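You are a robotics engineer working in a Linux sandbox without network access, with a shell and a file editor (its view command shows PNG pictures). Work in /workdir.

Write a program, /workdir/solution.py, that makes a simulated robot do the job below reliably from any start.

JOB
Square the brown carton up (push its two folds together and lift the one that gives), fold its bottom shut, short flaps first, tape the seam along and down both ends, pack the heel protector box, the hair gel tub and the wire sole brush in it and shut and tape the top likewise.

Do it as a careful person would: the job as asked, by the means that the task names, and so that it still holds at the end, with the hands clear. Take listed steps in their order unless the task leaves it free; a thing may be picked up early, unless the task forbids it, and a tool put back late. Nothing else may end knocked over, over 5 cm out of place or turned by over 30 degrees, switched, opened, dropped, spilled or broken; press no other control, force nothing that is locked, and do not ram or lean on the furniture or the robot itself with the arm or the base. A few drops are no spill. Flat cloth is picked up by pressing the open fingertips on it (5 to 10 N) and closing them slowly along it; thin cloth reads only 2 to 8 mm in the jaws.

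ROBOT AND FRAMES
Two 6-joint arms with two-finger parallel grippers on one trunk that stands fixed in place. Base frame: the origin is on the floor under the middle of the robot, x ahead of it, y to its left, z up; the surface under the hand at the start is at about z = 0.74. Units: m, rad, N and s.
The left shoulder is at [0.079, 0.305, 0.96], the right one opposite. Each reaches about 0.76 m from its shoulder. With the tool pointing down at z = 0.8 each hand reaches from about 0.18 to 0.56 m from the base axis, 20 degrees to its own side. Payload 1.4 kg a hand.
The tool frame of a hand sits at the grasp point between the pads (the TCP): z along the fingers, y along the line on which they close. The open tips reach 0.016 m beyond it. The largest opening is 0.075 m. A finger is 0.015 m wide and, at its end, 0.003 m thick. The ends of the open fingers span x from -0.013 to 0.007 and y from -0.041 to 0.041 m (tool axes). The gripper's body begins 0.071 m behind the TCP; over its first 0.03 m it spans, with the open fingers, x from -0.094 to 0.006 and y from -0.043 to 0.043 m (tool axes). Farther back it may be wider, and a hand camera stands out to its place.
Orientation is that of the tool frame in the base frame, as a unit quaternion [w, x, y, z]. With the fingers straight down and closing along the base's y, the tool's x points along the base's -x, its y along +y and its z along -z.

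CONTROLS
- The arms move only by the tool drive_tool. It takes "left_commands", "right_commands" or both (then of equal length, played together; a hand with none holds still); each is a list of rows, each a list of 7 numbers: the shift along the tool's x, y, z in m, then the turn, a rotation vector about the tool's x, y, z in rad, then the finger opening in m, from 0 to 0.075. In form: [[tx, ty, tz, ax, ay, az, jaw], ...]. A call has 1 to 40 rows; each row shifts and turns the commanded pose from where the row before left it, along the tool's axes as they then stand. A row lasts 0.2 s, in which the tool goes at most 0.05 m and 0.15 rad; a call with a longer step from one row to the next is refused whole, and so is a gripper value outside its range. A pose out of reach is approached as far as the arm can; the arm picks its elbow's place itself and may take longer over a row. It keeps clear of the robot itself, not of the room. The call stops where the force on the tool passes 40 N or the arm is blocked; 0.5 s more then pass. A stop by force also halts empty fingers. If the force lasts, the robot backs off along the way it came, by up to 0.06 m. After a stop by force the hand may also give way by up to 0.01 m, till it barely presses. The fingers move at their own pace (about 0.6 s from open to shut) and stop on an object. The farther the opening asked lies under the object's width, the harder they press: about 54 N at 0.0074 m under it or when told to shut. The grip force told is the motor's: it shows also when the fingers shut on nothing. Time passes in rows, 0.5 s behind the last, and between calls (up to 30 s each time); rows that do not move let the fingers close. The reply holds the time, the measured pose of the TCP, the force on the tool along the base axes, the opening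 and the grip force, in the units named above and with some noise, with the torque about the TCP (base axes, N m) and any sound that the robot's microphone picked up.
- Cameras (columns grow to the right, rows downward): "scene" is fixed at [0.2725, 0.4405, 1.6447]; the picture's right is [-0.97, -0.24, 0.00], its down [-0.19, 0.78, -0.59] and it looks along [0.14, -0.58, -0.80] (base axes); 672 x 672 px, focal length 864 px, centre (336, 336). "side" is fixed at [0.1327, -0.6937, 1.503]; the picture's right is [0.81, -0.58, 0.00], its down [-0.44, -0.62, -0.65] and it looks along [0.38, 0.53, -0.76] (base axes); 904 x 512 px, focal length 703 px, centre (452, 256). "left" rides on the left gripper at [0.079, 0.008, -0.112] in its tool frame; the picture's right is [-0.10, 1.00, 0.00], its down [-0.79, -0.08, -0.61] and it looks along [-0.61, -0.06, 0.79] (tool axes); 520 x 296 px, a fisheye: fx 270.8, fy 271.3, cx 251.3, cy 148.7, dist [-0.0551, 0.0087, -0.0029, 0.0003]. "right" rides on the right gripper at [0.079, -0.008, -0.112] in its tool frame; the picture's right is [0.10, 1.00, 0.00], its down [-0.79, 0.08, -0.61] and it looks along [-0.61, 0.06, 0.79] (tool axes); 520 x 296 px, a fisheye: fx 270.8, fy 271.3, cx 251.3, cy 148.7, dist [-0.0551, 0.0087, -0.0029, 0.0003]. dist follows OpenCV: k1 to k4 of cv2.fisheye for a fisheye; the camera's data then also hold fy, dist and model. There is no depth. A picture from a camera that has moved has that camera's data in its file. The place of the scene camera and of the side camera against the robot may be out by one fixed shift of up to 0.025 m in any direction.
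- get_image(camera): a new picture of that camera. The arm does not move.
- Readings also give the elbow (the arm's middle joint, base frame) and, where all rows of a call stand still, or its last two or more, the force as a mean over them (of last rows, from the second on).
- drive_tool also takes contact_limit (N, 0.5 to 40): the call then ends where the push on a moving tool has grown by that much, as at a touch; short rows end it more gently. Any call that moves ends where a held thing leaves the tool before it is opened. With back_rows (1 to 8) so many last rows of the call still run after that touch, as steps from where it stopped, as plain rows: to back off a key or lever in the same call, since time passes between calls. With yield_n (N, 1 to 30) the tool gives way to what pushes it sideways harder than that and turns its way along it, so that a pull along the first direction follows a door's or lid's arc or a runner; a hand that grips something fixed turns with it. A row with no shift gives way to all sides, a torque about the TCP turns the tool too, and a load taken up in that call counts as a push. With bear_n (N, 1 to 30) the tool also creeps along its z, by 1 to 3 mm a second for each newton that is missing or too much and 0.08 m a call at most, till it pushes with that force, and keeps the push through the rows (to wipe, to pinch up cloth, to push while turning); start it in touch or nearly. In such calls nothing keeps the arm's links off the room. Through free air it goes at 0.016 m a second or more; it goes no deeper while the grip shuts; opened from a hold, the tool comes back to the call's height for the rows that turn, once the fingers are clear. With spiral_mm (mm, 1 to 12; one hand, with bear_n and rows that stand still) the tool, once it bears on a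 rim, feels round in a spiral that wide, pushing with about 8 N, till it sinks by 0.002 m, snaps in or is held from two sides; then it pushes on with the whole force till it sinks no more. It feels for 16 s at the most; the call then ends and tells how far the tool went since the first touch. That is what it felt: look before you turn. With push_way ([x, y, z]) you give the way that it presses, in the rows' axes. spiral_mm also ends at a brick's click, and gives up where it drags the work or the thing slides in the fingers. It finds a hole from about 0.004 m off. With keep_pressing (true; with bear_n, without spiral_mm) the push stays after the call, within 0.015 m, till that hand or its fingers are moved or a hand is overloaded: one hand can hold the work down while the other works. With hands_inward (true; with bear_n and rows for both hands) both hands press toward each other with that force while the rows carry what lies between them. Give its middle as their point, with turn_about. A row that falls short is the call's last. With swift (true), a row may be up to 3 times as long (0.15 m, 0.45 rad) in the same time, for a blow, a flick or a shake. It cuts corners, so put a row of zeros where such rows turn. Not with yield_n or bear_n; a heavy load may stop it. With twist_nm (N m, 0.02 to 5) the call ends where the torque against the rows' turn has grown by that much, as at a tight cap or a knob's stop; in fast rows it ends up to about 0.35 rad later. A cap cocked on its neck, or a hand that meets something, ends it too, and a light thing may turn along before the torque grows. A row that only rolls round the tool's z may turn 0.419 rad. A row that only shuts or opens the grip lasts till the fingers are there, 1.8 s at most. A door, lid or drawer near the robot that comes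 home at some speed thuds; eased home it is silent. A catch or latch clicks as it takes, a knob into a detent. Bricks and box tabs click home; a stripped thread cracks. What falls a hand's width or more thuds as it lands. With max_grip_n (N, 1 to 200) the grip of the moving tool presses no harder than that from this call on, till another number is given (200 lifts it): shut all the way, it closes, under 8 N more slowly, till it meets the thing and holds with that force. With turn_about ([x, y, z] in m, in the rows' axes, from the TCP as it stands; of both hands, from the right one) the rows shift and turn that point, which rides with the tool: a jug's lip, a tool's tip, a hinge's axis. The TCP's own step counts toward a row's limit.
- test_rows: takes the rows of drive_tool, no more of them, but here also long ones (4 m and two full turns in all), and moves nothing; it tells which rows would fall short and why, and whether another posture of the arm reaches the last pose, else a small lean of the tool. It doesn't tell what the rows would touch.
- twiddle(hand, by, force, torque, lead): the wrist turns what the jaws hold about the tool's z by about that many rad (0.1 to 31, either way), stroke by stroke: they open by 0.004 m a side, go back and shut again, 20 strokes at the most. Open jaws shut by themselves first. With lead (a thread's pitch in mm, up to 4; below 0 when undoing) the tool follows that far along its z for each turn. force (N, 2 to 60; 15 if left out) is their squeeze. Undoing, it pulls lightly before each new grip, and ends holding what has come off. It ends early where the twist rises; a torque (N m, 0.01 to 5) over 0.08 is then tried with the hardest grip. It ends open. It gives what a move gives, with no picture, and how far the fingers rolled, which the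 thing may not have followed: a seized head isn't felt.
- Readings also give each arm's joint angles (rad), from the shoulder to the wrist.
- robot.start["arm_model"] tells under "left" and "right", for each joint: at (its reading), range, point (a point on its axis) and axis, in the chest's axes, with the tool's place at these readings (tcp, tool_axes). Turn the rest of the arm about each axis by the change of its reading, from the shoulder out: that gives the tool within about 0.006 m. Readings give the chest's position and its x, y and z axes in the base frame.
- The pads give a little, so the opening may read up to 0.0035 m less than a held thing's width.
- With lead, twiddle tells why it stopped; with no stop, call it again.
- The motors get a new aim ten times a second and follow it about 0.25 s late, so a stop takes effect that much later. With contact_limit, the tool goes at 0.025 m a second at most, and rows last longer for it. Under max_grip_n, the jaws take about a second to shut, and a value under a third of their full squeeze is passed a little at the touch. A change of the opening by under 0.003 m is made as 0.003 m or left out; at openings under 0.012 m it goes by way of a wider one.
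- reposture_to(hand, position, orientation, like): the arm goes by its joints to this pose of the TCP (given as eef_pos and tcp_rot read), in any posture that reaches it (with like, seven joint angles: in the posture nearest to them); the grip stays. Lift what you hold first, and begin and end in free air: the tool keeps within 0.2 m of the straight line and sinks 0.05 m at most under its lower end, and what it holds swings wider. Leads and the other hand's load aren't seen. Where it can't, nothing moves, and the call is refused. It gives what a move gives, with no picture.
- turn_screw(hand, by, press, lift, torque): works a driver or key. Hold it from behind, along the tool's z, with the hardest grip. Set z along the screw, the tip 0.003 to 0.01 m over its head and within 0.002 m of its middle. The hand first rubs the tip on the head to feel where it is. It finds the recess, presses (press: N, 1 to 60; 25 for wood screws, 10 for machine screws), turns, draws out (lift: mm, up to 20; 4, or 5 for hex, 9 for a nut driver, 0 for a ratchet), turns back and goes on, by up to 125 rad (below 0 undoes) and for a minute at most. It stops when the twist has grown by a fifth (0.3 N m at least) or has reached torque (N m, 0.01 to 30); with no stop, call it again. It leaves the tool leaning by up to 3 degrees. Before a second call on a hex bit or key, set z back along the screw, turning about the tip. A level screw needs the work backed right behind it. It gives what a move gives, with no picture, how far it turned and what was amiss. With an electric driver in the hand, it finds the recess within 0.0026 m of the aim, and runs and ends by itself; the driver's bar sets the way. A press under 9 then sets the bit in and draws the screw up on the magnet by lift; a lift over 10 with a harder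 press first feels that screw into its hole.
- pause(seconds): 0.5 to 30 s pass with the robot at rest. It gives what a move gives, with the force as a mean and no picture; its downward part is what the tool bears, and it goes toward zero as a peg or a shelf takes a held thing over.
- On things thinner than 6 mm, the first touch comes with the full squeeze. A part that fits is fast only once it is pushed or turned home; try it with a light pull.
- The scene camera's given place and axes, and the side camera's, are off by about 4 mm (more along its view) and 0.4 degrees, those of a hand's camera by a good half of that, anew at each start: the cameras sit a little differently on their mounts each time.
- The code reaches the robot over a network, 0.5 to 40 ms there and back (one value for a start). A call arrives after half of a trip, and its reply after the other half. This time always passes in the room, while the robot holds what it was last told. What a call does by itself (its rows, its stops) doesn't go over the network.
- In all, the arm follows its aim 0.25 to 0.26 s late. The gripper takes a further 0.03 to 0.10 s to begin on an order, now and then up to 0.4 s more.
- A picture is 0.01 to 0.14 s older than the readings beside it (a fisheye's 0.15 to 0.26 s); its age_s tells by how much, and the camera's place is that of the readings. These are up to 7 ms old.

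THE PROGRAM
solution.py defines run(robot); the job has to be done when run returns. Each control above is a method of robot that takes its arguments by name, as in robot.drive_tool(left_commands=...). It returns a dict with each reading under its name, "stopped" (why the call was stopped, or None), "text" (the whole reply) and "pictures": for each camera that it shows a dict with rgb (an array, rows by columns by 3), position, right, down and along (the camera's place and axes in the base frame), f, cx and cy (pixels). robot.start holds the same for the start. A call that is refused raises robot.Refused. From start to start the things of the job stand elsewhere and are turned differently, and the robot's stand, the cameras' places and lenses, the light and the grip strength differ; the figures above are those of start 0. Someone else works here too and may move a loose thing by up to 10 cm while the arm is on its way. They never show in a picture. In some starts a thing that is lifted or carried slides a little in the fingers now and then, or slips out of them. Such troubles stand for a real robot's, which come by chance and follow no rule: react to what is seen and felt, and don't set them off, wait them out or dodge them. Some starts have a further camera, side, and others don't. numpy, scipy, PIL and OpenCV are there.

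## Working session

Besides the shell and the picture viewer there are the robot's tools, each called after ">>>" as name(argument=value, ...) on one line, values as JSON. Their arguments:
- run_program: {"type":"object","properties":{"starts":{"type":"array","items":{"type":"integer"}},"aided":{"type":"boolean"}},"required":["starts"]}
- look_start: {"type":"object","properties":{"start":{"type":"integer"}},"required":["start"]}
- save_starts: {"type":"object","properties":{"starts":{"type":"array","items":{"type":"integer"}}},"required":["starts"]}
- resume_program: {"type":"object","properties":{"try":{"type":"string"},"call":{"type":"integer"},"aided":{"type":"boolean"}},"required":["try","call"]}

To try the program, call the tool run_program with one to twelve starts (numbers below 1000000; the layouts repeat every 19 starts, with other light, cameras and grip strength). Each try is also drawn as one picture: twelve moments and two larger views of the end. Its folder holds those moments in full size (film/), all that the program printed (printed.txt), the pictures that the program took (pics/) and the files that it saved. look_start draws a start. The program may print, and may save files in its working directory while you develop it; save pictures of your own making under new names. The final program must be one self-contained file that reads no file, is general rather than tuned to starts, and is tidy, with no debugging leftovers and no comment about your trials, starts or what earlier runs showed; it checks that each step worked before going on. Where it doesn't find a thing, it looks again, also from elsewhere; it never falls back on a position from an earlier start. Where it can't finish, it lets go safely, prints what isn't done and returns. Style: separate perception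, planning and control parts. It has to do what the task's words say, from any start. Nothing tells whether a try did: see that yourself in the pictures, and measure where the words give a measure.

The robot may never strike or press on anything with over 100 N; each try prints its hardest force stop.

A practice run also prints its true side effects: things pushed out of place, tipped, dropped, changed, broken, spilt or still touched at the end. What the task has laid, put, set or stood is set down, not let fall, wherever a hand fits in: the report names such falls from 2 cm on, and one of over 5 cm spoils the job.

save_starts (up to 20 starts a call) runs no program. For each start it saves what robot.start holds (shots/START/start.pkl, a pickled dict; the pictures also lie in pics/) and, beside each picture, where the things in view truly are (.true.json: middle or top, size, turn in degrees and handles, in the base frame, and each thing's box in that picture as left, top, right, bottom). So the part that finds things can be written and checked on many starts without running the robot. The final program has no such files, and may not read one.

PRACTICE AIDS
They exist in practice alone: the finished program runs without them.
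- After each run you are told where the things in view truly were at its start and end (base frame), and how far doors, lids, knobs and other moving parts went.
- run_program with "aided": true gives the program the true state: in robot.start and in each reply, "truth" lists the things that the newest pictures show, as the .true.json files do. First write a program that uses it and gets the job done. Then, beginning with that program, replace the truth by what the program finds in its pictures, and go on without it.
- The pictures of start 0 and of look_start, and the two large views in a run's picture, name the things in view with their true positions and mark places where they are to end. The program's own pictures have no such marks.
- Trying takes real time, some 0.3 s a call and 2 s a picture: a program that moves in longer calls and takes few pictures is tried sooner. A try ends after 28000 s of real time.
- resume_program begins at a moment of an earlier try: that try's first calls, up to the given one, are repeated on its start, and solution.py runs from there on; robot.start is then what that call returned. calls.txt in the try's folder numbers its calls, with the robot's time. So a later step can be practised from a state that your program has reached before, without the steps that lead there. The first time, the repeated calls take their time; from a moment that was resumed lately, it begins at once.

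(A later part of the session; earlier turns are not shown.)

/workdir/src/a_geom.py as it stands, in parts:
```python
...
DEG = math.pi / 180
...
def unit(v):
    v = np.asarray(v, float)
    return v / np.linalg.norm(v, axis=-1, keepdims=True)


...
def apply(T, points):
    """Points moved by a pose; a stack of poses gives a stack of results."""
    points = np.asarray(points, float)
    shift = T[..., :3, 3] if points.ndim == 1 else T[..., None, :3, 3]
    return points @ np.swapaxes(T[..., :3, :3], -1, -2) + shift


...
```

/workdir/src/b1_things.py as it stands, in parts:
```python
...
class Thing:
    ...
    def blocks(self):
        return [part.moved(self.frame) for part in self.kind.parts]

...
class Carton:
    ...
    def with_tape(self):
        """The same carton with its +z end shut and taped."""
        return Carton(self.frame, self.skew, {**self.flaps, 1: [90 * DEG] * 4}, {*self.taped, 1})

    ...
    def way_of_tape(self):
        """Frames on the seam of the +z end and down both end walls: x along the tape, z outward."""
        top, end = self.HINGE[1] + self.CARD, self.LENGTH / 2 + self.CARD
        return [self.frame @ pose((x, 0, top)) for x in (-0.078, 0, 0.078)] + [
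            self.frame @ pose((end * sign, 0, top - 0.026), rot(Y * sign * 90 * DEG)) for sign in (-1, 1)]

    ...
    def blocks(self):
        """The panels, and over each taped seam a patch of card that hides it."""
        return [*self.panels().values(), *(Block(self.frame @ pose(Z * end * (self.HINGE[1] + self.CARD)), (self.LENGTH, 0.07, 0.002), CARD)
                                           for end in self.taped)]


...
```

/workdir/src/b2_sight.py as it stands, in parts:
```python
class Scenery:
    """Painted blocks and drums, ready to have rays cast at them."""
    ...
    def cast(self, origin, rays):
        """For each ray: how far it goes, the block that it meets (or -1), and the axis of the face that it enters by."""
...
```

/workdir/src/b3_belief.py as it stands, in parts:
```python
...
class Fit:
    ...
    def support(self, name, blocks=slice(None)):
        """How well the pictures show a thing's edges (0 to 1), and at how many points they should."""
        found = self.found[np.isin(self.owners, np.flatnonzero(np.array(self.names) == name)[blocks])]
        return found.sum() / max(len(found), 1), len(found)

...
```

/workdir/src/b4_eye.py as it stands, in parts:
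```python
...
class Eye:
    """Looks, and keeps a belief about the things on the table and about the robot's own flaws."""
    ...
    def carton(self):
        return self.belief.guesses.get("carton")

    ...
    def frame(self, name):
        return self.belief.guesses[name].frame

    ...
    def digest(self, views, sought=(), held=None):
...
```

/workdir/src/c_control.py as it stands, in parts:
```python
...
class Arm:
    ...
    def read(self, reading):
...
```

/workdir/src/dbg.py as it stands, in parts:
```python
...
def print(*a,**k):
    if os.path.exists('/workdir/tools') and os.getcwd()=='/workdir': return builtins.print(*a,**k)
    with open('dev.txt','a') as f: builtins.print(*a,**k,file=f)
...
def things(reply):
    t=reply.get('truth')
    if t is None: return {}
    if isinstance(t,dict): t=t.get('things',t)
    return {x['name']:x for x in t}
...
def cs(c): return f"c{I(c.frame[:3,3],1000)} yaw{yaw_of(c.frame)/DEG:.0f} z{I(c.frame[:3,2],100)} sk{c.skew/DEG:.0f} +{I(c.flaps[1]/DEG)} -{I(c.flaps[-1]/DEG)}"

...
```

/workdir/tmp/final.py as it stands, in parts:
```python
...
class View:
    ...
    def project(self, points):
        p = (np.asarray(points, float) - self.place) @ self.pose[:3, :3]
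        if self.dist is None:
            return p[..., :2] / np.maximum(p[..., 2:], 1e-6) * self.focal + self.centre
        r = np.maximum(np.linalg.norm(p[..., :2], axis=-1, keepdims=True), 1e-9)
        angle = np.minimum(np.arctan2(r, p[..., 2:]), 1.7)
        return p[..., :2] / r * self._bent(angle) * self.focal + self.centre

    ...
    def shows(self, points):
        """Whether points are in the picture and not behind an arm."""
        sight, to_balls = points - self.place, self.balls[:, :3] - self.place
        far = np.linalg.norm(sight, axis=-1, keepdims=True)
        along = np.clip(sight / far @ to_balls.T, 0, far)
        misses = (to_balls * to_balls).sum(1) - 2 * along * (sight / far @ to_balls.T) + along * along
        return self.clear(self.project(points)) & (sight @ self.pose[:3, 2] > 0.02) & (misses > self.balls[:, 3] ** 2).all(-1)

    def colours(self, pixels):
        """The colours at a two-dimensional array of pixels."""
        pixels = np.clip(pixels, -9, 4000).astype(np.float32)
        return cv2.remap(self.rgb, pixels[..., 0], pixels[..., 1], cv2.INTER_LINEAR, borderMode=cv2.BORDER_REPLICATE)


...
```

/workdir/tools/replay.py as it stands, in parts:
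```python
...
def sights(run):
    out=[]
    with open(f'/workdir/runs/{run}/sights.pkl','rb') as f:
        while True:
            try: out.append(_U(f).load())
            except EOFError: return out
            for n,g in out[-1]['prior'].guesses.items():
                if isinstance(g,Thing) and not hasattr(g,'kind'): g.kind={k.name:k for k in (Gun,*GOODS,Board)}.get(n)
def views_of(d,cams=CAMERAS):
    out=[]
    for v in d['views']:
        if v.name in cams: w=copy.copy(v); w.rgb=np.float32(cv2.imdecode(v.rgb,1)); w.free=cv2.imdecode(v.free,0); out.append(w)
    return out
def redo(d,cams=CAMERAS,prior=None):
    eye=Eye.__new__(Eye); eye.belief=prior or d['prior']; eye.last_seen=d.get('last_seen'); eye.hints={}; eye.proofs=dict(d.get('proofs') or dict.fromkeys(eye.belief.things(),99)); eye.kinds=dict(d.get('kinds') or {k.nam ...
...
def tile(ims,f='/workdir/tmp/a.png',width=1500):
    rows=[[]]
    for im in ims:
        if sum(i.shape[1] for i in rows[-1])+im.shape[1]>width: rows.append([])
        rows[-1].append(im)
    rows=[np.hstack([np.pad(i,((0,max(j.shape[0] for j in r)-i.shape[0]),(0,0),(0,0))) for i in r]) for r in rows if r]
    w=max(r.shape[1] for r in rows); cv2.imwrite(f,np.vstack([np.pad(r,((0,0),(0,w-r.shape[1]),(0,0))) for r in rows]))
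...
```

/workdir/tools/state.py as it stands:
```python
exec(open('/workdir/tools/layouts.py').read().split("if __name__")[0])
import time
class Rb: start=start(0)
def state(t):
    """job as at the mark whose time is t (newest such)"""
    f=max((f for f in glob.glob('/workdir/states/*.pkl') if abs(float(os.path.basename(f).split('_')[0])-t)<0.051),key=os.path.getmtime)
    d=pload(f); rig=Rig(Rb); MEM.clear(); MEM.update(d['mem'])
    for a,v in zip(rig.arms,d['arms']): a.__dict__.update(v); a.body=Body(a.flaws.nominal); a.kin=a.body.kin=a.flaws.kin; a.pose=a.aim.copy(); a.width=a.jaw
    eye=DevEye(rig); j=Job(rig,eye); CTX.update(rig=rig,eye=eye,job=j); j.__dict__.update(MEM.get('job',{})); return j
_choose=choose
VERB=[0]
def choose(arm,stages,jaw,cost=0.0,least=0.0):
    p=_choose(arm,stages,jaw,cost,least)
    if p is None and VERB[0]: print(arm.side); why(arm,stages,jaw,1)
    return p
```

```bash
cd /workdir && wc runs/113_start96/dev.txt; grep -n "" runs/113_start96/dev.txt | cut -c1-220 | sed -n '1,200p' | grep -v "^[0-9]*:   *look\|eye" | tail -120
```

```text
  92  589 3539 runs/113_start96/dev.txt
1:<t43.4 c31> Done: finding the things
2:took gun 0.0218
3:<t66.4 c56> Done: laying the tape gun ready
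4:slide to c(425 -259 746) yaw-99 z(-99 16 0) sk88 +(1 -0 -1 -0) -(1 0 -1 -1)
5:[slid] ?
6:<t96.4 c78> [squared] ?
7:<t139.0 c119> Done: squaring the carton up
8:place (440 -210 -56)
9:carry left c(440 -210 854) yaw-56 z(0 0 100) sk6 +(-1 -1 1 4) -(-1 -1 0 -0) (0.31, 0.028, 0.0288)
10:[carried] ?
11:<t168.8 c144> [both] ?
12:[sheared] ?
13:[square] ?
14:[turned] ?
15:[braced] ?
16:[pinched 0.0241] ?
17:[creased] ?
18:<t226.8 c195> [trapped] ?
19:<t267.8 c232> [rolled] ?
20:<t291.2 c251> took gun 0.0218
21:[clamp] ?
22:held ('(-1 2 -1)', '(-1 -0 -1)')
23:felt (-0 1 0)
24:felt (-0 -0 8)
25:felt (0 0 -0)
26:felt (-3 4 0)
27:felt (-0 1 0)
28:  <snap>[taped] ?
29:<t420.1 c352> tints [np.float32(0.736922), np.float32(0.28738832), np.float32(0.22178936), None, np.float32(0.66193914)]
30:took gun 0.0218
31:[clamp] ?
32:held ('(1 -0 -4)', '(-0 3 -1)')
33:felt (10 -13 -0)
34:  <snap>felt (0 0 -0)
35:felt (0 0 -12)
36:  <snap>felt (-8 10 0)
37:felt (-1 1 0)
38:  <snap>[taped] ?
39:<t587.9 c478> tints [np.float32(0.67273784), np.float32(0.66319156), np.float32(0.16835499), np.float32(0.8578718), np.float32(0.6515186)]
40:took gun 0.0218
41:[clamp] ?
42:held ('(-1 1 -1)', '(-0 0 -1)')
43:felt (8 -10 -0)
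44:felt (-0 -0 2)
45:felt (0 0 -9)
46:  <the right forearm leant on something, up to 10 N>  <right hand out of reach, approached as far as the arm can: row 1 (row 1: the arm would meet the robot's body; short by 0.004 m and 0.017 rad) | the ri>A step did 
47:   @t703.4 shut>tape>draw_gun>creep>_logged>follow 
48:[again] ?
49:<t741.5 c595> tints [np.float32(0.67271304), np.float32(0.74609137), np.float32(0.15918541), np.float32(0.87425613), np.float32(0.651634)]
50:took gun 0.0218
51:[clamp] ?
52:held ('(-1 1 -1)', '(-0 1 -1)')
53:felt (6 -7 -0)
54:  <snap>felt (-0 -0 23)
55:  <snap>felt (-0 -0 33)
56:!!MARGIN right -1.319
57:A step did not work: out of reach
58:   @t867.0 shut>tape>draw_gun>creep>_logged>follow 
59:[again] ?
60:<t908.2 c711> tints [0.73, 0.76, 0.77, 0.54, 0.63]
61:   @t917.0 shut>tape the carton cannot be taped where it stands
62:nudge left (2, -0.0195, np.float64(0.105)) c(294 119 855) yaw-59 z(-1 -0 100) sk0 +(90 90 90 90) -(-0 5 -0 2)
63:[nudged] ?
64:<t942.0 c740> tints [0.76, 0.76, 0.7, 0.49, 0.66]
65:   @t954.8 shut>tape the carton cannot be taped where it stands
66:nudge left (2, -0.0195, np.float64(0.105)) c(344 38 855) yaw-48 z(-0 -1 100) sk0 +(90 90 90 90) -(-0 4 -0 0)
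67:[nudged] ?
68:<t981.8 c771> tints [0.76, 0.71, 0.71, 0.64, 0.67]
69:took gun 0.0218
70:   @t1005.3 shut>tape the left hand has no room beside the gun
71:nudge left (2, 0.0195, np.float64(0.105)) c(388 -47 856) yaw-66 z(-1 -1 100) sk0 +(90 90 90 90) -(0 3 -0 -1)
72:[nudged] ?
73:<t1045.3 c824> tints [0.73, 0.68, 0.61, 0.67, 0.66]
74:took gun 0.0218
75:   @t1067.5 shut>tape the left hand has no room beside the gun
76:nudge left (2, -0.0195, np.float64(0.105)) c(452 -123 856) yaw-48 z(-1 -1 100) sk0 +(90 90 90 90) -(0 4 0 -0)
77:[nudged] ?
78:<t1106.2 c876> tints [np.float32(0.68543744), np.float32(0.6051023), np.float32(0.22976065), None, np.float32(0.6302633)]
79:took gun 0.0218
80:[clamp] ?
81:held ('(-1 1 -2)', '(-0 1 -1)')
82:felt (14 -17 -0)
83:  <right hand out of reach, approached as far as the arm can: row 2 (row 2: the arm would meet the other arm; short by 0.004 m and 0.0 rad)>felt (-0 -0 23)
84:felt (-0 -0 45)
85:A step did not work: out of reach
86:   @t1239.8 shut>tape>draw_gun>creep>_logged>follow 
87:[again] ?
88:<t1279.9 c990> tints [0.73, 0.75, 0.74, 1.0, 0.66]
89:took gun 0.0218
90:<t1307.9 c1021> tints [0.73, 0.78, 0.72, 0.99, 0.65]
91:took gun 0.0218
92:   @t1331.9 shut>tape the left hand has no room beside the gun
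```

```bash
cd /workdir && grep -n "def tint" -A32 src/b4_eye.py; grep -n "def way_of_tape" -A14 src/b1_things.py; ls runs/113_start96/pics | awk -F_ '{print $1}' | uniq | wc -l; cat tools/pics.py; grep -h "tints" runs/11[23]_*/dev.txt | sed 's/np.float32//g' | cut -c1-120
```

```text
112:    def tint(self, frame):
113-        """How much deeper in colour the carton is at a frame's origin than to either side of it; None if no picture shows that."""
114-        points = apply(frame, np.array([(x, y, 0) for y in (-0.052, 0.052, -0.006, 0.006) for x in (-0.008, 0, 0.008)]))
115-        scenery, tints = Scenery([block for thing in self.belief.things().values() for block in thing.blocks()]), []
116-        for view in self.fit.views:
117-            sight = points - view.place
118-            shown = view.shows(points) & (scenery.cast(view.place, unit(sight))[0] > np.linalg.norm(sight, axis=1) - 0.006)
119-            shown = shown.reshape(4, 3).all(1)
120-            if shown[:2].any() and shown[2:].all() and unit(sight[-1]) @ frame[:3, 2] < -0.25:
121-                logs = np.log(view.colours(view.project(points.reshape(4, 3, 3))) + 8).mean(1)
122-                tint = logs[:, 0] - logs[:, 2]
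123-                tints.append(tint[2:].min() - tint[:2][shown[:2]].min())
124-        return max(tints, default=None)
125-
126-    def look(self, hands=SIDES, sought=(), held=None):
127-        """Take pictures, follow up all that they show and search them for the things sought."""
128-        self.rig.rest()
129-        self.digest([self._view(name, held is None) for name in (*self.fixed, *hands)], sought, held)
130-        for arm in self.rig.arms:
131-            arm.calibrate(self.belief.guesses[arm.side])
132-
133-    def _view(self, name, cargo_hides):
134-        own = next((arm for arm in self.rig.arms if arm.side == name), None)
135-        view = View(self.rig.robot.get_image(camera=name)["pictures"][name], name, own and own.stance)
136-        for arm in self.rig.arms:
137-            balls = arm.body.balls(arm.q, arm.body.hand(arm.width))[:9 if arm is own else None] + (0, 0, 0, 0.008)
138-            view.balls = np.vstack([view.balls, balls, placed(arm.pose, arm.cargo if cargo_hides else [])])
139-        if own:
140-            view.mask_hand(own.reading, own.width)
141-        return view
142-
143-    def digest(self, views, sought=(), held=None):
144-        prior = self.belief
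85:    def way_of_tape(self):
86-        """Frames on the seam of the +z end and down both end walls: x along the tape, z outward."""
87-        top, end = self.HINGE[1] + self.CARD, self.LENGTH / 2 + self.CARD
88-        return [self.frame @ pose((x, 0, top)) for x in (-0.078, 0, 0.078)] + [
89-            self.frame @ pose((end * sign, 0, top - 0.026), rot(Y * sign * 90 * DEG)) for sign in (-1, 1)]
90-
91-    @classmethod
92-    def lying(cls, x, y, yaw, skew=0.0):
93-        """The carton on its near wall, whose middle is at x and y, with the +z end to the right of its x."""
94-        turn = rot(Z * yaw) @ rot(X * math.pi / 2)
95-        middle = vec(math.sin(skew), math.cos(skew), 0) * cls.WIDTH / 2 + Y * cls.CARD
96-        return cls(pose(vec(x, y, TABLE) + turn @ middle, turn), skew)
97-
98-    def standing(self, x, y, yaw):
99-        """The same carton stood on its -z end."""
338
"""raw pictures of looks: pics.py RUN t:cam[:x0,y0,x1,y1[,k]] ..."""
exec(open('/workdir/tools/replay.py').read().split("if __name__=='__main__':\n    L=")[0])
L=sights(sys.argv[1]); ims=[]
for a in sys.argv[2:]:
    t,cam,*box=a.split(':'); d=min(L,key=lambda d:abs(d['t']-float(t)))
    im=next(cv2.imdecode(v.rgb,1) for v in d['views'] if v.name==cam)[:,:,::-1].copy()
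    if box:
        b=[float(x) for x in box[0].split(',')]; im=im[int(b[1]):int(b[3]),int(b[0]):int(b[2])]; k=b[4] if len(b)>4 else 1; im=cv2.resize(im,None,fx=k,fy=k,interpolation=cv2.INTER_CUBIC)
    cv2.putText(im,f"{d['t']:.0f} {cam}",(3,14),0,0.5,(0,255,255),1); ims.append(im)
tile(ims,width=1570)
<t450.6 c398> tints [0.83, 0.83, 0.85, 0.77, None]
<t1015.3 c909> tints [0.77, 0.78, 0.81, 0.61, 0.74]
<t462.9 c396> tints [0.83, 0.81, 0.83, 0.66, 0.82]
<t934.5 c810> tints [0.8, 0.79, 0.81, 0.6, 0.68]
<t442.4 c389> tints [0.74, 0.66, 0.66, 0.85, 0.58]
<t985.6 c891> tints [0.65, 0.56, 0.67, 0.65, 0.47]
<t394.7 c367> tints [0.73, 0.74, 0.8, 0.71, None]
<t932.5 c855> tints [(0.08256531), (0.013893127), (-0.012451649), (-0.012721539), None]
<t1210.4 c1073> tints [0.72, 0.73, 0.76, 0.02, 0.62]
<t1357.9 c1198> tints [0.72, 0.69, 0.77, 0.01, 0.53]
<t1503.1 c1320> tints [0.71, 0.68, 0.77, 0.66, 0.53]
<t406.8 c356> tints [0.81, 0.83, 0.83, 0.67, 0.77]
<t1006.1 c863> tints [0.78, 0.81, 0.77, 0.58, 0.59]
<t419.2 c357> tints [0.75, 0.59, 0.65, 0.72, 0.62]
<t1002.8 c892> tints [0.68, 0.48, 0.59, 0.73, 0.52]
<t475.3 c402> tints [0.68, 0.69, 0.74, 0.55, None]
<t1023.0 c888> tints [0.64, 0.67, 0.74, 0.53, 0.47]
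<t420.1 c352> tints [(0.736922), (0.28738832), (0.22178936), None, (0.66193914)]
<t587.9 c478> tints [(0.67273784), (0.66319156), (0.16835499), (0.8578718), (0.6515186)]
<t741.5 c595> tints [(0.67271304), (0.74609137), (0.15918541), (0.87425613), (0.651634)]
<t908.2 c711> tints [0.73, 0.76, 0.77, 0.54, 0.63]
<t942.0 c740> tints [0.76, 0.76, 0.7, 0.49, 0.66]
<t981.8 c771> tints [0.76, 0.71, 0.71, 0.64, 0.67]
<t1045.3 c824> tints [0.73, 0.68, 0.61, 0.67, 0.66]
<t1106.2 c876> tints [(0.68543744), (0.6051023), (0.22976065), None, (0.6302633)]
<t1279.9 c990> tints [0.73, 0.75, 0.74, 1.0, 0.66]
<t1307.9 c1021> tints [0.73, 0.78, 0.72, 0.99, 0.65]
<t454.8 c360> tints [0.8, 0.71, 0.62, 0.72, 0.67]
<t445.1 c383> tints [0.74, 0.79, 0.78, 0.95, None]
<t946.3 c832> tints [0.68, 0.74, 0.78, 0.26, 0.46]
```

```bash
cd /workdir && cat src/b4_eye.py
```

```text
def spread_of(thing, shift, turn):
    """By how much the numbers of a thing at rest may be off, if its place is known so well."""
    if not isinstance(thing, Carton):
        return vec(shift, shift, *((0.006, 0.1, 0.1) if thing.kind.fallen else (0.003, 0.01, 0.01)), turn)
    if thing.flat:
        return vec(shift, shift, 0.0005, 0.003, 0.003, turn, *[0.01] * 9)
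    loose = {-1: 0.03 if thing.upright else 0.1, 1: 0.08 if thing.shut else 0.12}
    flaps = np.repeat([0.002 if end in thing.taped else loose[end] for end in (-1, 1)], 4)
    return vec(shift, shift, 0.0015, 0.015, 0.015, turn, 0.03 if thing.taped else 0.12, *flaps)


class Eye:
    """Looks, and keeps a belief about the things on the table and about the robot's own flaws."""

    NAMES = ("carton", *(kind.name for kind in (Gun, *GOODS, Board)))
    ENOUGH, FAIR = 25, 0.36  # a thing is seen with so many points of its edges in view, and so much support for them
    SURE = 18  # with less evidence than this a thing may be a chance likeness
    FAINT = {TUB.name: 0.26, BRUSH.name: 0.26}  # what is glossy or rounded is only missed with less support than this

    def __init__(self, rig):
        self.rig, self.belief, self.fit, self.last_seen = rig, Belief(), None, None
        self.kinds = {kind.name: [kind] for kind in (Gun, *GOODS, Board)}  # the ways in which each thing may lie
        self.hints = {}  # where to look first for the things that are forgotten
        self.proofs = {}  # the best evidence that there has been for each thing
        for arm in rig.arms:
            self.belief = self.belief.with_(arm.side, arm.flaws, Flaws.SPREAD)
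        self.fixed = [name for name in rig.robot.start["pictures"] if name not in SIDES]
        for name in self.fixed:
            camera = Thing(None, View(rig.robot.start["pictures"][name], name).told)
            self.belief = self.belief.with_(name, camera, [0.012] * 3 + [0.007] * 3)

    @property
    def carton(self):
        return self.belief.guesses.get("carton")

    @property
    def board(self):
        """The board as a block; far below the table while it is not found."""
        return self.belief.guesses.get("board", Thing(Board, pose())).hull()[0]

    def knows(self, name):
        return name in self.belief.guesses

    def sure(self, name):
        return self.proofs.get(name, 0) >= self.SURE

    def frame(self, name):
        return self.belief.guesses[name].frame

    def kind(self, name):
        return self.belief.guesses[name].kind

    def whereabouts(self, name):
        """Where a thing is, or else where it was last; None if it has never been seen."""
        return self.frame(name)[:3, 3] if self.knows(name) else self.hints.get(name)

    def packed(self, name):
        return self.knows(name) and self.knows("carton") and self.carton.upright and self.carton.holds(self.frame(name)[:3, 3])

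    def blocks(self, but=()):
        """All that stands on the table besides the carton, as plain blocks."""
        return [BACKGROUND] + [block for name, thing in self.belief.things().items() if name not in ("carton", *but) and not self.packed(name)
                               for block in thing.hull()]

    def expect(self, carton):
        self.belief = self.belief.with_("carton", carton, spread_of(carton, 0.015, 0.12))

    def forget(self, name):
        """Forget a thing that is taken or gone; returns where it lay."""
        frame, self.belief = self.frame(name), self.belief.without(name)
        self.hints[name], self.proofs[name] = frame[:3, 3], 0
        return frame

    def set_down(self, kind, frame):
        """Expect a thing that has left a hand to lie level, right under that place."""
        thing = Thing(kind, pose((*frame[:2, 3], kind.level), rot(Z * yaw_of(frame))))
        self.belief, self.proofs[kind.name] = self.belief.with_(kind.name, thing, spread_of(thing, 0.008, 0.1)), self.SURE

    def drop(self, name, point):
        """Note that a thing has fallen from near a point, and may lie in any way."""
        self.kinds[name], self.hints[name] = FALLEN[name], vec(*point[:2], TABLE)

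    def upset(self, name):
        """Note that a thing may have been knocked over where it lies."""
        self.kinds[name] = FALLEN[name]
        self.set_down(FALLEN[name][0], self.frame(name))

    def see_held(self, kind, arm, hold):
        """The frame of a held thing in the hand's, as the pictures show it; None if they do not."""
        self.belief = self.belief.with_(kind.name, Thing(kind, arm.pose @ hold), [0.005] * 3 + [0.06] * 3)
        self.look(held=kind.name)
        frame = self.forget(kind.name)
        return inverse(arm.pose) @ frame if self.seen(kind.name) else None

    def glimpse(self, name):
        """Whether at least the paint of a good is seen inside of the open carton; it is then taken to lie there."""
        shape = Thing(self.kinds[name][0], pose(Z * (TABLE + 0.02)))
        for place in likely_places(shape, self.fit.views, self.carton.blocks(), 1, (self.carton.frame[:2, 3], 0.08)):
            self.belief = self.belief.with_(name, place, spread_of(place, 0.015, 0.12))
        return self.packed(name)

    def seen(self, name, fit=None):
        support, count = (fit or self.fit).support(name)
        return count >= self.ENOUGH and support >= self.FAIR

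    def lost(self, name, fit=None):
        support, count = (fit or self.fit).support(name)
        return count >= self.ENOUGH and support < self.FAINT.get(name, self.FAIR)

    def tint(self, frame):
        """How much deeper in colour the carton is at a frame's origin than to either side of it; None if no picture shows that."""
        points = apply(frame, np.array([(x, y, 0) for y in (-0.052, 0.052, -0.006, 0.006) for x in (-0.008, 0, 0.008)]))
        scenery, tints = Scenery([block for thing in self.belief.things().values() for block in thing.blocks()]), []
        for view in self.fit.views:
            sight = points - view.place
            shown = view.shows(points) & (scenery.cast(view.place, unit(sight))[0] > np.linalg.norm(sight, axis=1) - 0.006)
            shown = shown.reshape(4, 3).all(1)
            if shown[:2].any() and shown[2:].all() and unit(sight[-1]) @ frame[:3, 2] < -0.25:
                logs = np.log(view.colours(view.project(points.reshape(4, 3, 3))) + 8).mean(1)
                tint = logs[:, 0] - logs[:, 2]
                tints.append(tint[2:].min() - tint[:2][shown[:2]].min())
        return max(tints, default=None)

    def look(self, hands=SIDES, sought=(), held=None):
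        """Take pictures, follow up all that they show and search them for the things sought."""
        self.rig.rest()
        self.digest([self._view(name, held is None) for name in (*self.fixed, *hands)], sought, held)
        for arm in self.rig.arms:
            arm.calibrate(self.belief.guesses[arm.side])

    def _view(self, name, cargo_hides):
        own = next((arm for arm in self.rig.arms if arm.side == name), None)
        view = View(self.rig.robot.get_image(camera=name)["pictures"][name], name, own and own.stance)
        for arm in self.rig.arms:
            balls = arm.body.balls(arm.q, arm.body.hand(arm.width))[:9 if arm is own else None] + (0, 0, 0, 0.008)
            view.balls = np.vstack([view.balls, balls, placed(arm.pose, arm.cargo if cargo_hides else [])])
        if own:
            view.mask_hand(own.reading, own.width)
        return view

    def digest(self, views, sought=(), held=None):
        prior = self.belief
        for name in prior.things():
            prior = prior.loosened(name, np.pad((0.002, 0.002, 0, 0, 0, 0.015), (0, len(prior.spans[name]) - 6)))
        fit = self._first_fit(prior, views)
        for name, thing in prior.things().items():
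            if name == "carton":
                fit = self._follow_carton(fit, thing)
            elif name != held and self._doubted(name, fit):
                fit = self._seek(fit, name, self._shapes(name) if thing.kind.fallen else [thing], (thing.frame[:2, 3], 0.14))
        for name in sought:
            goods = [fit.belief.guesses[good.name].frame[:2, 3] for good in GOODS if good.name in fit.belief.guesses]
            if not self.sure(name) and (name != "board" or goods):
                found = self._seek(fit, name, self._shapes(name), (np.mean(goods, 0), 0.12) if name == "board" else None)
                fit = found if found.evidence(name) > self.proofs.get(name, 0) else fit
        if "carton" in fit.belief.guesses and fit.belief.guesses["carton"].flat:
            fit = self._try_half_turn(fit)
        self.belief, self.fit = fit.belief, fit
        if self.seen("carton"):
            self.last_seen = self.carton
        for name in self.belief.things():
            self.proofs[name] = max(self.proofs.get(name, 0), fit.evidence(name))
            if name not in ("carton", held) and not self.packed(name) and not self.kind(name).fallen:
                self._put_on_support(name)

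    def _doubted(self, name, fit):
        """Whether a thing is in view but shows so poorly that it may lie elsewhere, or after a fall in another way."""
        support, count = fit.support(name)
        return count >= self.ENOUGH and support < (0.6 if self.kind(name).fallen and not self.packed(name) else 0.45)

    def _shapes(self, name):
        """A thing that is sought, in each of the ways in which it may lie."""
        if name == "carton":
            return [Carton.lying(0.4, 0, 0, 88 * DEG)]
        return [Thing(kind, pose((0.4, 0, kind.level))) for kind in self.kinds[name]]

    @staticmethod
    def _first_fit(prior, views):
        """The fit of what is known; where a wrist's offsets are still in doubt, the best of several."""
        doubtful = [number for view in views if view.stance for number in prior.spans[view.name][3:6]
                    if prior.covariance[number, number] > (1.5 * DEG) ** 2]
        if not doubtful:
            return Fit(prior, views)
        steps = np.eye(len(prior.covariance) + 6 * len(views))[doubtful] * 4 * DEG
        return max((Fit(prior, views, (40, 20, 10, 5), step) for step in (0 * steps[0], *steps, *-steps)), key=lambda fit: fit.score)

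    def _follow_carton(self, fit, expected):
        """The fit with the carton as expected, or else as it was before, or else in any way in which it may have fallen."""
        fit = self._try_flaps(fit)
        for shapes, distance in (([expected, self.last_seen or expected], 0.12), ([expected, *expected.ways_to_rest()], 0.25)):
            support, count = fit.support("carton")
            if support > (0.4 if expected.shut else 0.48) or count < self.ENOUGH:
                break
            found = self._seek(fit, "carton", shapes, (expected.frame[:2, 3], distance))
            fit = fit if found is fit else self._try_flaps(found)
        return fit

    def _seek(self, fit, name, shapes, near=None):
        """The fit with a thing put where it is seen best, in one of the ways in which it may lie."""
        others = [block for key, thing in fit.belief.things().items() if key not in (name, "board") for block in thing.blocks()]
        fit.place_cameras()
        places = [place for shape in shapes for place in likely_places(shape, fit.views, others, 4, near)]
        return self._try_places(fit, name, [place.named_like(shapes[0]) for place in places] if name == "carton" else places)

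    def _try_places(self, fit, name, places):
        """The best of the fit and those with a thing at other places."""
        known, change, tries = fit.prior.without(name), np.delete(fit.change, fit.prior.spans.get(name, [])), []
        for place in places:
            spread = spread_of(place, 0.015, 0.12)
            tries.append(Fit(known.with_(name, place, spread), fit.views, (16, 8, 5), np.insert(change, len(known.covariance), 0 * spread)))
        DBG2('seek', name, [(round(t.score), np.round(t.support(name), 2).tolist()) for t in tries], round(fit.score))
        return max([fit] + [attempt for attempt in tries if self.seen(name, attempt)], key=lambda attempt: attempt.score)

    def _try_half_turn(self, fit):
        """The fit with the flat carton the other way round, if that is clearly better. Only its slits tell the two ways apart."""
        sheet = fit.belief.guesses["carton"]
        other = self._try_places(fit, "carton", [sheet.moved(turn_about(sheet.frame[:3, 3], Z * math.pi) @ sheet.frame)])
        return other if other.score > fit.score + 8 else fit

    def _try_flaps(self, fit):
        """The fit with other angles for the flaps at the carton's open end, where these show better.

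        A flap whose edges are found is only tried upright, and so is a short one beside a long one that is folded, unless
        it is trapped under that. A flap that is down shows less well.
        """
        for side in (NEAR, FAR, LEFT, RIGHT):
            carton, angles = fit.prior.guesses["carton"], fit.belief.guesses["carton"].flaps[1] / DEG
            if fit.support("carton", [3 * side + 2])[0] > 0.5:
                others = [5] * int(angles[side] > 60)
            else:
                others = (5, 85) if side in (LEFT, RIGHT) and angles[[NEAR, FAR]].max() > 25 else range(-21, 100, 13)
            if carton.flat or 1 in carton.taped or not others:
                continue
            change, tries = fit.change.copy(), []
            change[fit.prior.spans["carton"][11 + side]] = 0
            for angle in others:
                prior = fit.prior.loosened("carton", 0.1 * np.eye(15)[11 + side])
                prior.guesses["carton"] = carton.folded({side: angle * DEG})
                tries.append(Fit(prior, fit.views, (6,), change))
            best = max(tries, key=lambda attempt: attempt.score)
            best = Fit(best.prior, fit.views, (8, 5), best.change)
            DBG2('flap', side, round(fit.belief.guesses["carton"].flaps[1][side] / DEG), np.round(fit.support("carton", [3 * side + 2]), 2), '>', round(best.belief.guesses["carton"].flaps[1][side] / DEG), np.round(best.support("carton", [3 * side + 2]), 2), round(best.score - fit.score))
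            angle, (support, count) = best.belief.guesses["carton"].flaps[1][side] / DEG, best.support("carton", [3 * side + 2])
            if best.score > fit.score + 10 and angle < 105 and count >= self.ENOUGH and support > np.interp(angle, (50, 75), (0.53, 0.38)):
                fit = best
        return fit

    def _put_on_support(self, name):
        """Use that a thing lies level, on the table or on the board."""
        frame, board = self.frame(name), self.board
        inside = (board.half - np.abs(apply(inverse(board.frame), frame[:3, 3])))[:2].min() if self.knows("board") else 0
        level = self.kind(name).level if name in ("gun", "board") else TABLE + 2 * board.half[2] * (inside > 0)
        if name in ("gun", "board") or abs(inside) > 0.01:
            for number, change in zip((2, 3, 4), (level - frame[2, 3], frame[1, 2], -frame[0, 2])):
                self.belief = self.belief.pinned(name, number, change, 0.001 if number == 2 else 0.005)
```

```bash
cd /workdir && cat tools/replay.py | head -40; cat > tmp/tint.py <<'EOF'
exec(open('/workdir/tools/replay.py').read().split("if __name__=='__main__':\n    L=")[0])
S=sights(sys.argv[1]); ims=[]
for t in sys.argv[2:]:
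    d=min(S,key=lambda d:abs(d['t']-float(t))); eye=Eye.__new__(Eye); eye.belief=d['prior']; eye.last_seen=d['last_seen']; eye.hints={}; eye.proofs=d['proofs']; eye.kinds=d['kinds']
    eye.digest(views_of(d),d['sought']); print(d['t'],cs(eye.carton),eye.fit.support('carton'))
    for v in eye.fit.views:
        raw=next(cv2.imdecode(w.rgb,1) for w in d['views'] if w.name==v.name)[:,:,::-1].copy()
        c=v.project(eye.carton.frame[:3,3][None])[0]; k=3 if v.name in('left','right') else 2
        im=cv2.resize(raw,None,fx=k,fy=k,interpolation=cv2.INTER_CUBIC)
        for f in eye.carton.way_of_tape():
            for p in v.project(apply(f,np.array([(x, y, 0) for y in (-0.052, 0.052, -0.006, 0.006) for x in (-0.008, 0, 0.008)]))): cv2.circle(im,(int((p[0]+.5)*k),int((p[1]+.5)*k)),1,(0,255,255),-1)
        x0,y0=int(c[0]*k-260),int(c[1]*k-260)
        if 0<c[0]<raw.shape[1] and 0<c[1]<raw.shape[0]:
            im=im[max(0,y0):y0+520,max(0,x0):x0+520].copy(); cv2.putText(im,f"{d['t']:.0f} {v.name}",(3,14),0,0.5,(0,255,255),1); ims.append(im)
tile(ims,width=1570)
EOF
python3 - <<'EOF'
exec(open('/workdir/tools/replay.py').read().split("if __name__=='__main__':\n    L=")[0])
print([round(d['t']) for d in sights('113_start96')])
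EOF
```

```text
"""offline replay of recorded looks: python3 tools/replay.py RUN [chain] [t ...]"""
exec(open('/workdir/tools/state.py').read())
import sys
def sights(run):
    out=[]
    with open(f'/workdir/runs/{run}/sights.pkl','rb') as f:
        while True:
            try: out.append(_U(f).load())
            except EOFError: return out
            for n,g in out[-1]['prior'].guesses.items():
                if isinstance(g,Thing) and not hasattr(g,'kind'): g.kind={k.name:k for k in (Gun,*GOODS,Board)}.get(n)
def views_of(d,cams=CAMERAS):
    out=[]
    for v in d['views']:
        if v.name in cams: w=copy.copy(v); w.rgb=np.float32(cv2.imdecode(v.rgb,1)); w.free=cv2.imdecode(v.free,0); out.append(w)
    return out
def redo(d,cams=CAMERAS,prior=None):
    eye=Eye.__new__(Eye); eye.belief=prior or d['prior']; eye.last_seen=d.get('last_seen'); eye.hints={}; eye.proofs=dict(d.get('proofs') or dict.fromkeys(eye.belief.things(),99)); eye.kinds=dict(d.get('kinds') or {k.name:[k] for k in (Gun,*GOODS,Board)}); eye.digest(views_of(d,cams),d['sought'],d['held']); return eye
def show(fit,k=1.0,cams=CAMERAS,only=None):
    ims=[]; fit.place_cameras()
    S=Scenery([b for t in fit.belief.things().values() for b in t.blocks()])
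    for v in fit.views:
        if v.name not in cams: continue
        t=Trace(v,S,4); f=(t.weights*np.exp(-0.5*t.offsets**2/1.44)).sum(1)
        im=cv2.resize(np.clip(v.rgb[:,:,::-1],0,255).astype(np.uint8),None,fx=k,fy=k,interpolation=cv2.INTER_CUBIC)
        for q,g in zip(t.pixels,f): cv2.circle(im,tuple(np.int32((q+.5)*k*16)),14,(0,255,0) if g>0.25 else (0,0,255),-1,cv2.LINE_AA,4)
        px=t.pixels if only is None else t.pixels[np.array(fit.names)[t.owners]==only]
        if (v.stance is None or only) and len(px):
            lo=np.maximum(px.min(0)*k-25,0).astype(int); hi=(px.max(0)*k+25).astype(int); im=im[lo[1]:hi[1],lo[0]:hi[0]]
        if len(px): ims.append(im)
    return ims
def tile(ims,f='/workdir/tmp/a.png',width=1500):
    rows=[[]]
    for im in ims:
        if sum(i.shape[1] for i in rows[-1])+im.shape[1]>width: rows.append([])
        rows[-1].append(im)
    rows=[np.hstack([np.pad(i,((0,max(j.shape[0] for j in r)-i.shape[0]),(0,0),(0,0))) for i in r]) for r in rows if r]
    w=max(r.shape[1] for r in rows); cv2.imwrite(f,np.vstack([np.pad(r,((0,0),(0,w-r.shape[1]),(0,0))) for r in rows]))
if __name__=='__main__':
    L=sights(sys.argv[1]); ts=[float(a) for a in sys.argv[2:] if a[0].isdigit()]; cams=[c for c in CAMERAS if '-'+c not in sys.argv]; V2[0]='-v' in sys.argv; ims=[]
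[7, 12, 27, 38, 42, 47, 51, 65, 78, 95, 106, 138, 149, 167, 178, 191, 225, 231, 236, 266, 272, 289, 300, 304, 315, 327, 339, 372, 419, 427, 434, 450, 452, 463, 472, 482, 534, 586, 595, 602, 617, 620, 630, 638, 647, 694, 730, 740, 743, 750, 766, 769, 780, 787, 797, 848, 890, 907, 910, 917, 929, 939, 948, 955, 968, 979, 988, 997, 1000, 1021, 1034, 1042, 1051, 1061, 1064, 1083, 1096, 1105, 1112, 1118, 1131, 1134, 1145, 1154, 1166, 1219, 1264, 1278, 1282, 1288, 1292, 1305, 1314, 1324, 1327]
```

```bash
cd /workdir && python3 tmp/tint.py 113_start96 427 595
```

```text
427.4 c(436 -216 856) yaw-51 z(-1 -3 100) sk0 +(90 90 90 90) -(-1 2 -1 -1) (np.float64(0.5077854379034938), 928)
595.2 c(381 -146 856) yaw-49 z(-1 -2 100) sk0 +(90 90 90 90) -(-0 2 -1 -1) (np.float64(0.5081412495450933), 976)
```

View /workdir/tmp/a.png

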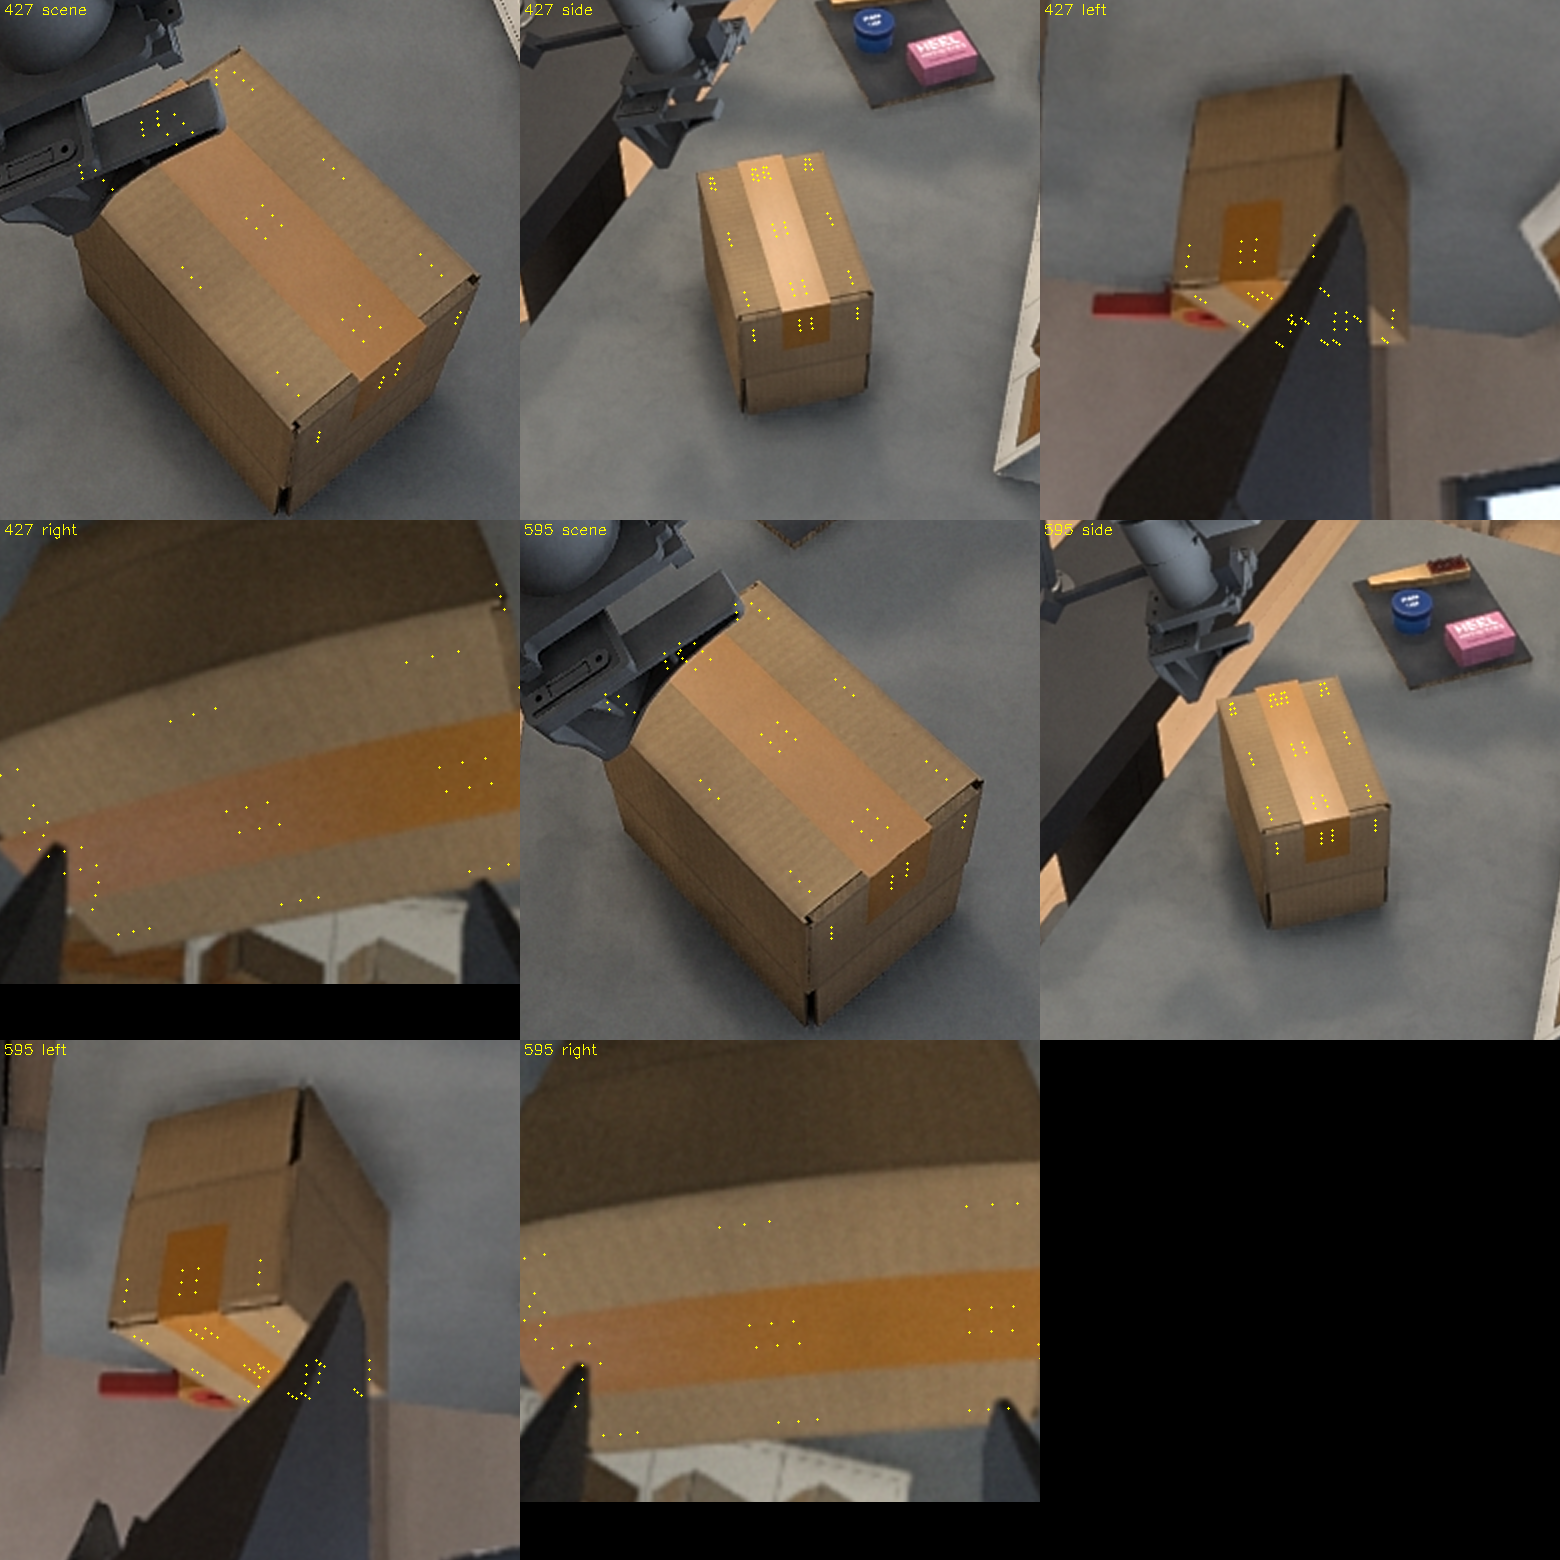

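```bash
cd /workdir && cat > tmp/tints.py <<'EOF'
exec(open('/workdir/tools/replay.py').read().split("if __name__=='__main__':\n    L=")[0])
import glob,re,pickle
from multiprocessing import Pool
def one(run):
    S=sights(run); out=[]
    marks=[float(m.group(1)) for m in re.finditer(r'<t([\d.]+) c\d+> tints',open(f'runs/{run}/dev.txt').read())]
    picks=[(next(d for d in S if d['t']>m),1) for m in marks if S[-1]['t']>m]
    un=[d for d in S if 'carton' in d['prior'].guesses and not d['prior'].guesses['carton'].flat and 1 not in d['prior'].guesses['carton'].taped and d['prior'].guesses['carton'].flaps[1].min()>25*DEG]
    picks+=[(d,0) for d in un[::2][:5]]
    for d,taped in picks:
        eye=redo(d); scenery=Scenery([b for t in eye.belief.things().values() for b in t.blocks()])
        if not taped and not eye.carton.shut: 
            eye.belief.guesses['carton']=eye.carton.with_tape(); scenery=Scenery([b for t in eye.belief.things().values() for b in t.blocks()])
        for i,frame in enumerate(eye.carton.way_of_tape()):
            points = apply(frame, np.array([(x, y, 0) for y in (-0.052, 0.052, -0.006, 0.006) for x in (-0.008, 0, 0.008)]))
            for view in eye.fit.views:
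                sight = points - view.place
                shown = view.shows(points) & (scenery.cast(view.place, unit(sight))[0] > np.linalg.norm(sight, axis=1) - 0.006)
                shown = shown.reshape(4, 3).all(1)
                if shown[:2].any() and shown[2:].all() and unit(sight[-1]) @ frame[:3, 2] < -0.25:
                    out.append((run,d['t'],taped,i,view.name,shown[:2],view.colours(view.project(points.reshape(4, 3, 3))).mean(1)))
    return out
if __name__=='__main__':
    runs=[r[5:] for r in sorted(glob.glob('runs/11[23]_*'))]
    with Pool(4) as p: out=sum(p.map(one,runs),[])
    pickle.dump(out,open('tmp/tints.pkl','wb')); print(len(out))
EOF
nproc; time python3 tmp/tints.py
```

```text
2
688
real	1m47.650s
user	3m30.813s
sys	0m1.771s
```

```bash
cd /workdir && cat > tmp/tints2.py <<'EOF'
import pickle,numpy as np,collections
out=pickle.load(open('tmp/tints.pkl','rb'))
def A(sh,c):
    l=np.log(c+8); t=l[:,0]-l[:,2]; return t[2:].min()-t[:2][sh].min()
def B(sh,c):
    t=c[:,0]-c[:,1]; return (t[2:].min()-t[:2][sh].max())/(c[:2][sh][:,0].max()+8)
def Cc(sh,c):
    l=np.log(c+8); t=l[:,0]-l[:,1]; return t[2:].min()-t[:2][sh].max()
G=collections.defaultdict(list)
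for run,t,taped,i,v,sh,c in out: G[taped,run,round(t),i].append((v,A(sh,c),B(sh,c),Cc(sh,c)))
for taped in (1,0):
    rows=[(k,np.max([x[1:] for x in g],0),g) for k,g in G.items() if k[0]==taped]
    print('taped',taped,len(rows))
    for j,n in enumerate('ABC'):
        r=sorted(rows,key=lambda r:r[1][j]*(1 if taped else -1))[:14]
        print(n,[(k[1][-3:],k[2],k[3],round(float(m[j]),2)) for k,m,g in r])
v=np.array([(A(sh,c),B(sh,c),Cc(sh,c)) for run,t,taped,i,v,sh,c in out if taped and not run.endswith('63')]); print(np.percentile(v,[0,2,5,10,25,50],axis=0).round(2))
v=np.array([(A(sh,c),B(sh,c),Cc(sh,c)) for run,t,taped,i,v,sh,c in out if not taped and not run.endswith('96')]); print(np.percentile(v,[100,98,95,90,50],axis=0).round(2))
EOF
python3 tmp/tints2.py
```

```text
taped 1 125
A [('t63', 940, 3, -0.01), ('t63', 940, 2, -0.01), ('t63', 940, 1, 0.01), ('t63', 940, 0, 0.09), ('t96', 743, 2, 0.16), ('t96', 595, 2, 0.17), ('t96', 427, 2, 0.22), ('t96', 1112, 2, 0.23), ('t60', 449, 4, 0.25), ('t99', 953, 3, 0.26), ('t96', 427, 1, 0.29), ('103', 1010, 1, 0.48), ('103', 1010, 4, 0.51), ('104', 1030, 3, 0.53)]
B [('t63', 940, 3, -0.01), ('t63', 940, 2, -0.0), ('t63', 940, 0, 0.0), ('t63', 940, 1, 0.0), ('t96', 988, 3, 0.08), ('t96', 743, 2, 0.1), ('t96', 595, 2, 0.1), ('t96', 1112, 2, 0.11), ('t99', 953, 3, 0.12), ('t60', 449, 4, 0.12), ('t96', 427, 2, 0.12), ('103', 1010, 1, 0.13), ('t96', 1282, 0, 0.13), ('103', 1010, 4, 0.14)]
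C [('t63', 940, 1, -0.04), ('t63', 940, 2, -0.04), ('t63', 940, 3, -0.01), ('t63', 940, 0, -0.01), ('t96', 743, 2, 0.08), ('t96', 595, 2, 0.09), ('t96', 1112, 2, 0.11), ('t96', 427, 2, 0.11), ('t60', 449, 4, 0.11), ('t99', 953, 3, 0.12), ('t96', 427, 1, 0.15), ('103', 1010, 4, 0.16), ('t97', 462, 2, 0.17), ('t97', 462, 4, 0.17)]
taped 0 192
A [('t96', 750, 0, 0.76), ('t96', 750, 1, 0.76), ('t96', 434, 1, 0.68), ('t96', 434, 3, 0.67), ('t96', 750, 4, 0.67), ('t96', 434, 4, 0.65), ('t96', 750, 3, 0.57), ('t97', 317, 0, 0.56), ('t97', 300, 0, 0.52), ('104', 363, 2, 0.5), ('t57', 333, 1, 0.45), ('t96', 434, 0, 0.42), ('t57', 306, 1, 0.35), ('t96', 750, 2, 0.34)]
B [('t57', 348, 0, 0.26), ('t57', 348, 2, 0.26), ('104', 363, 2, 0.23), ('t60', 857, 0, 0.22), ('t57', 348, 1, 0.2), ('t96', 750, 0, 0.17), ('t96', 750, 1, 0.16), ('t96', 434, 4, 0.16), ('t60', 316, 0, 0.16), ('t96', 750, 4, 0.16), ('t60', 857, 1, 0.16), ('t96', 434, 2, 0.15), ('t96', 434, 0, 0.15), ('t96', 434, 1, 0.14)]
C [('t96', 750, 0, 0.21), ('t96', 750, 1, 0.21), ('100', 893, 1, 0.21), ('t96', 750, 4, 0.2), ('100', 878, 1, 0.2), ('t60', 316, 1, 0.2), ('t96', 434, 4, 0.19), ('t51', 320, 1, 0.19), ('t57', 306, 1, 0.19), ('t96', 434, 1, 0.19), ('t96', 434, 3, 0.19), ('104', 323, 1, 0.18), ('t96', 434, 0, 0.17), ('t96', 434, 2, 0.17)]
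[[-0.04  0.07 -0.  ]
 [ 0.07  0.08  0.04]
 [ 0.16  0.1   0.08]
 [ 0.27  0.11  0.11]
 [ 0.53  0.14  0.18]
 [ 0.65  0.15  0.19]]
[[ 0.56  0.26  0.21]
 [ 0.26  0.14  0.16]
 [ 0.21  0.06  0.05]
 [ 0.13  0.02  0.01]
 [ 0.01 -0.02 -0.02]]
```

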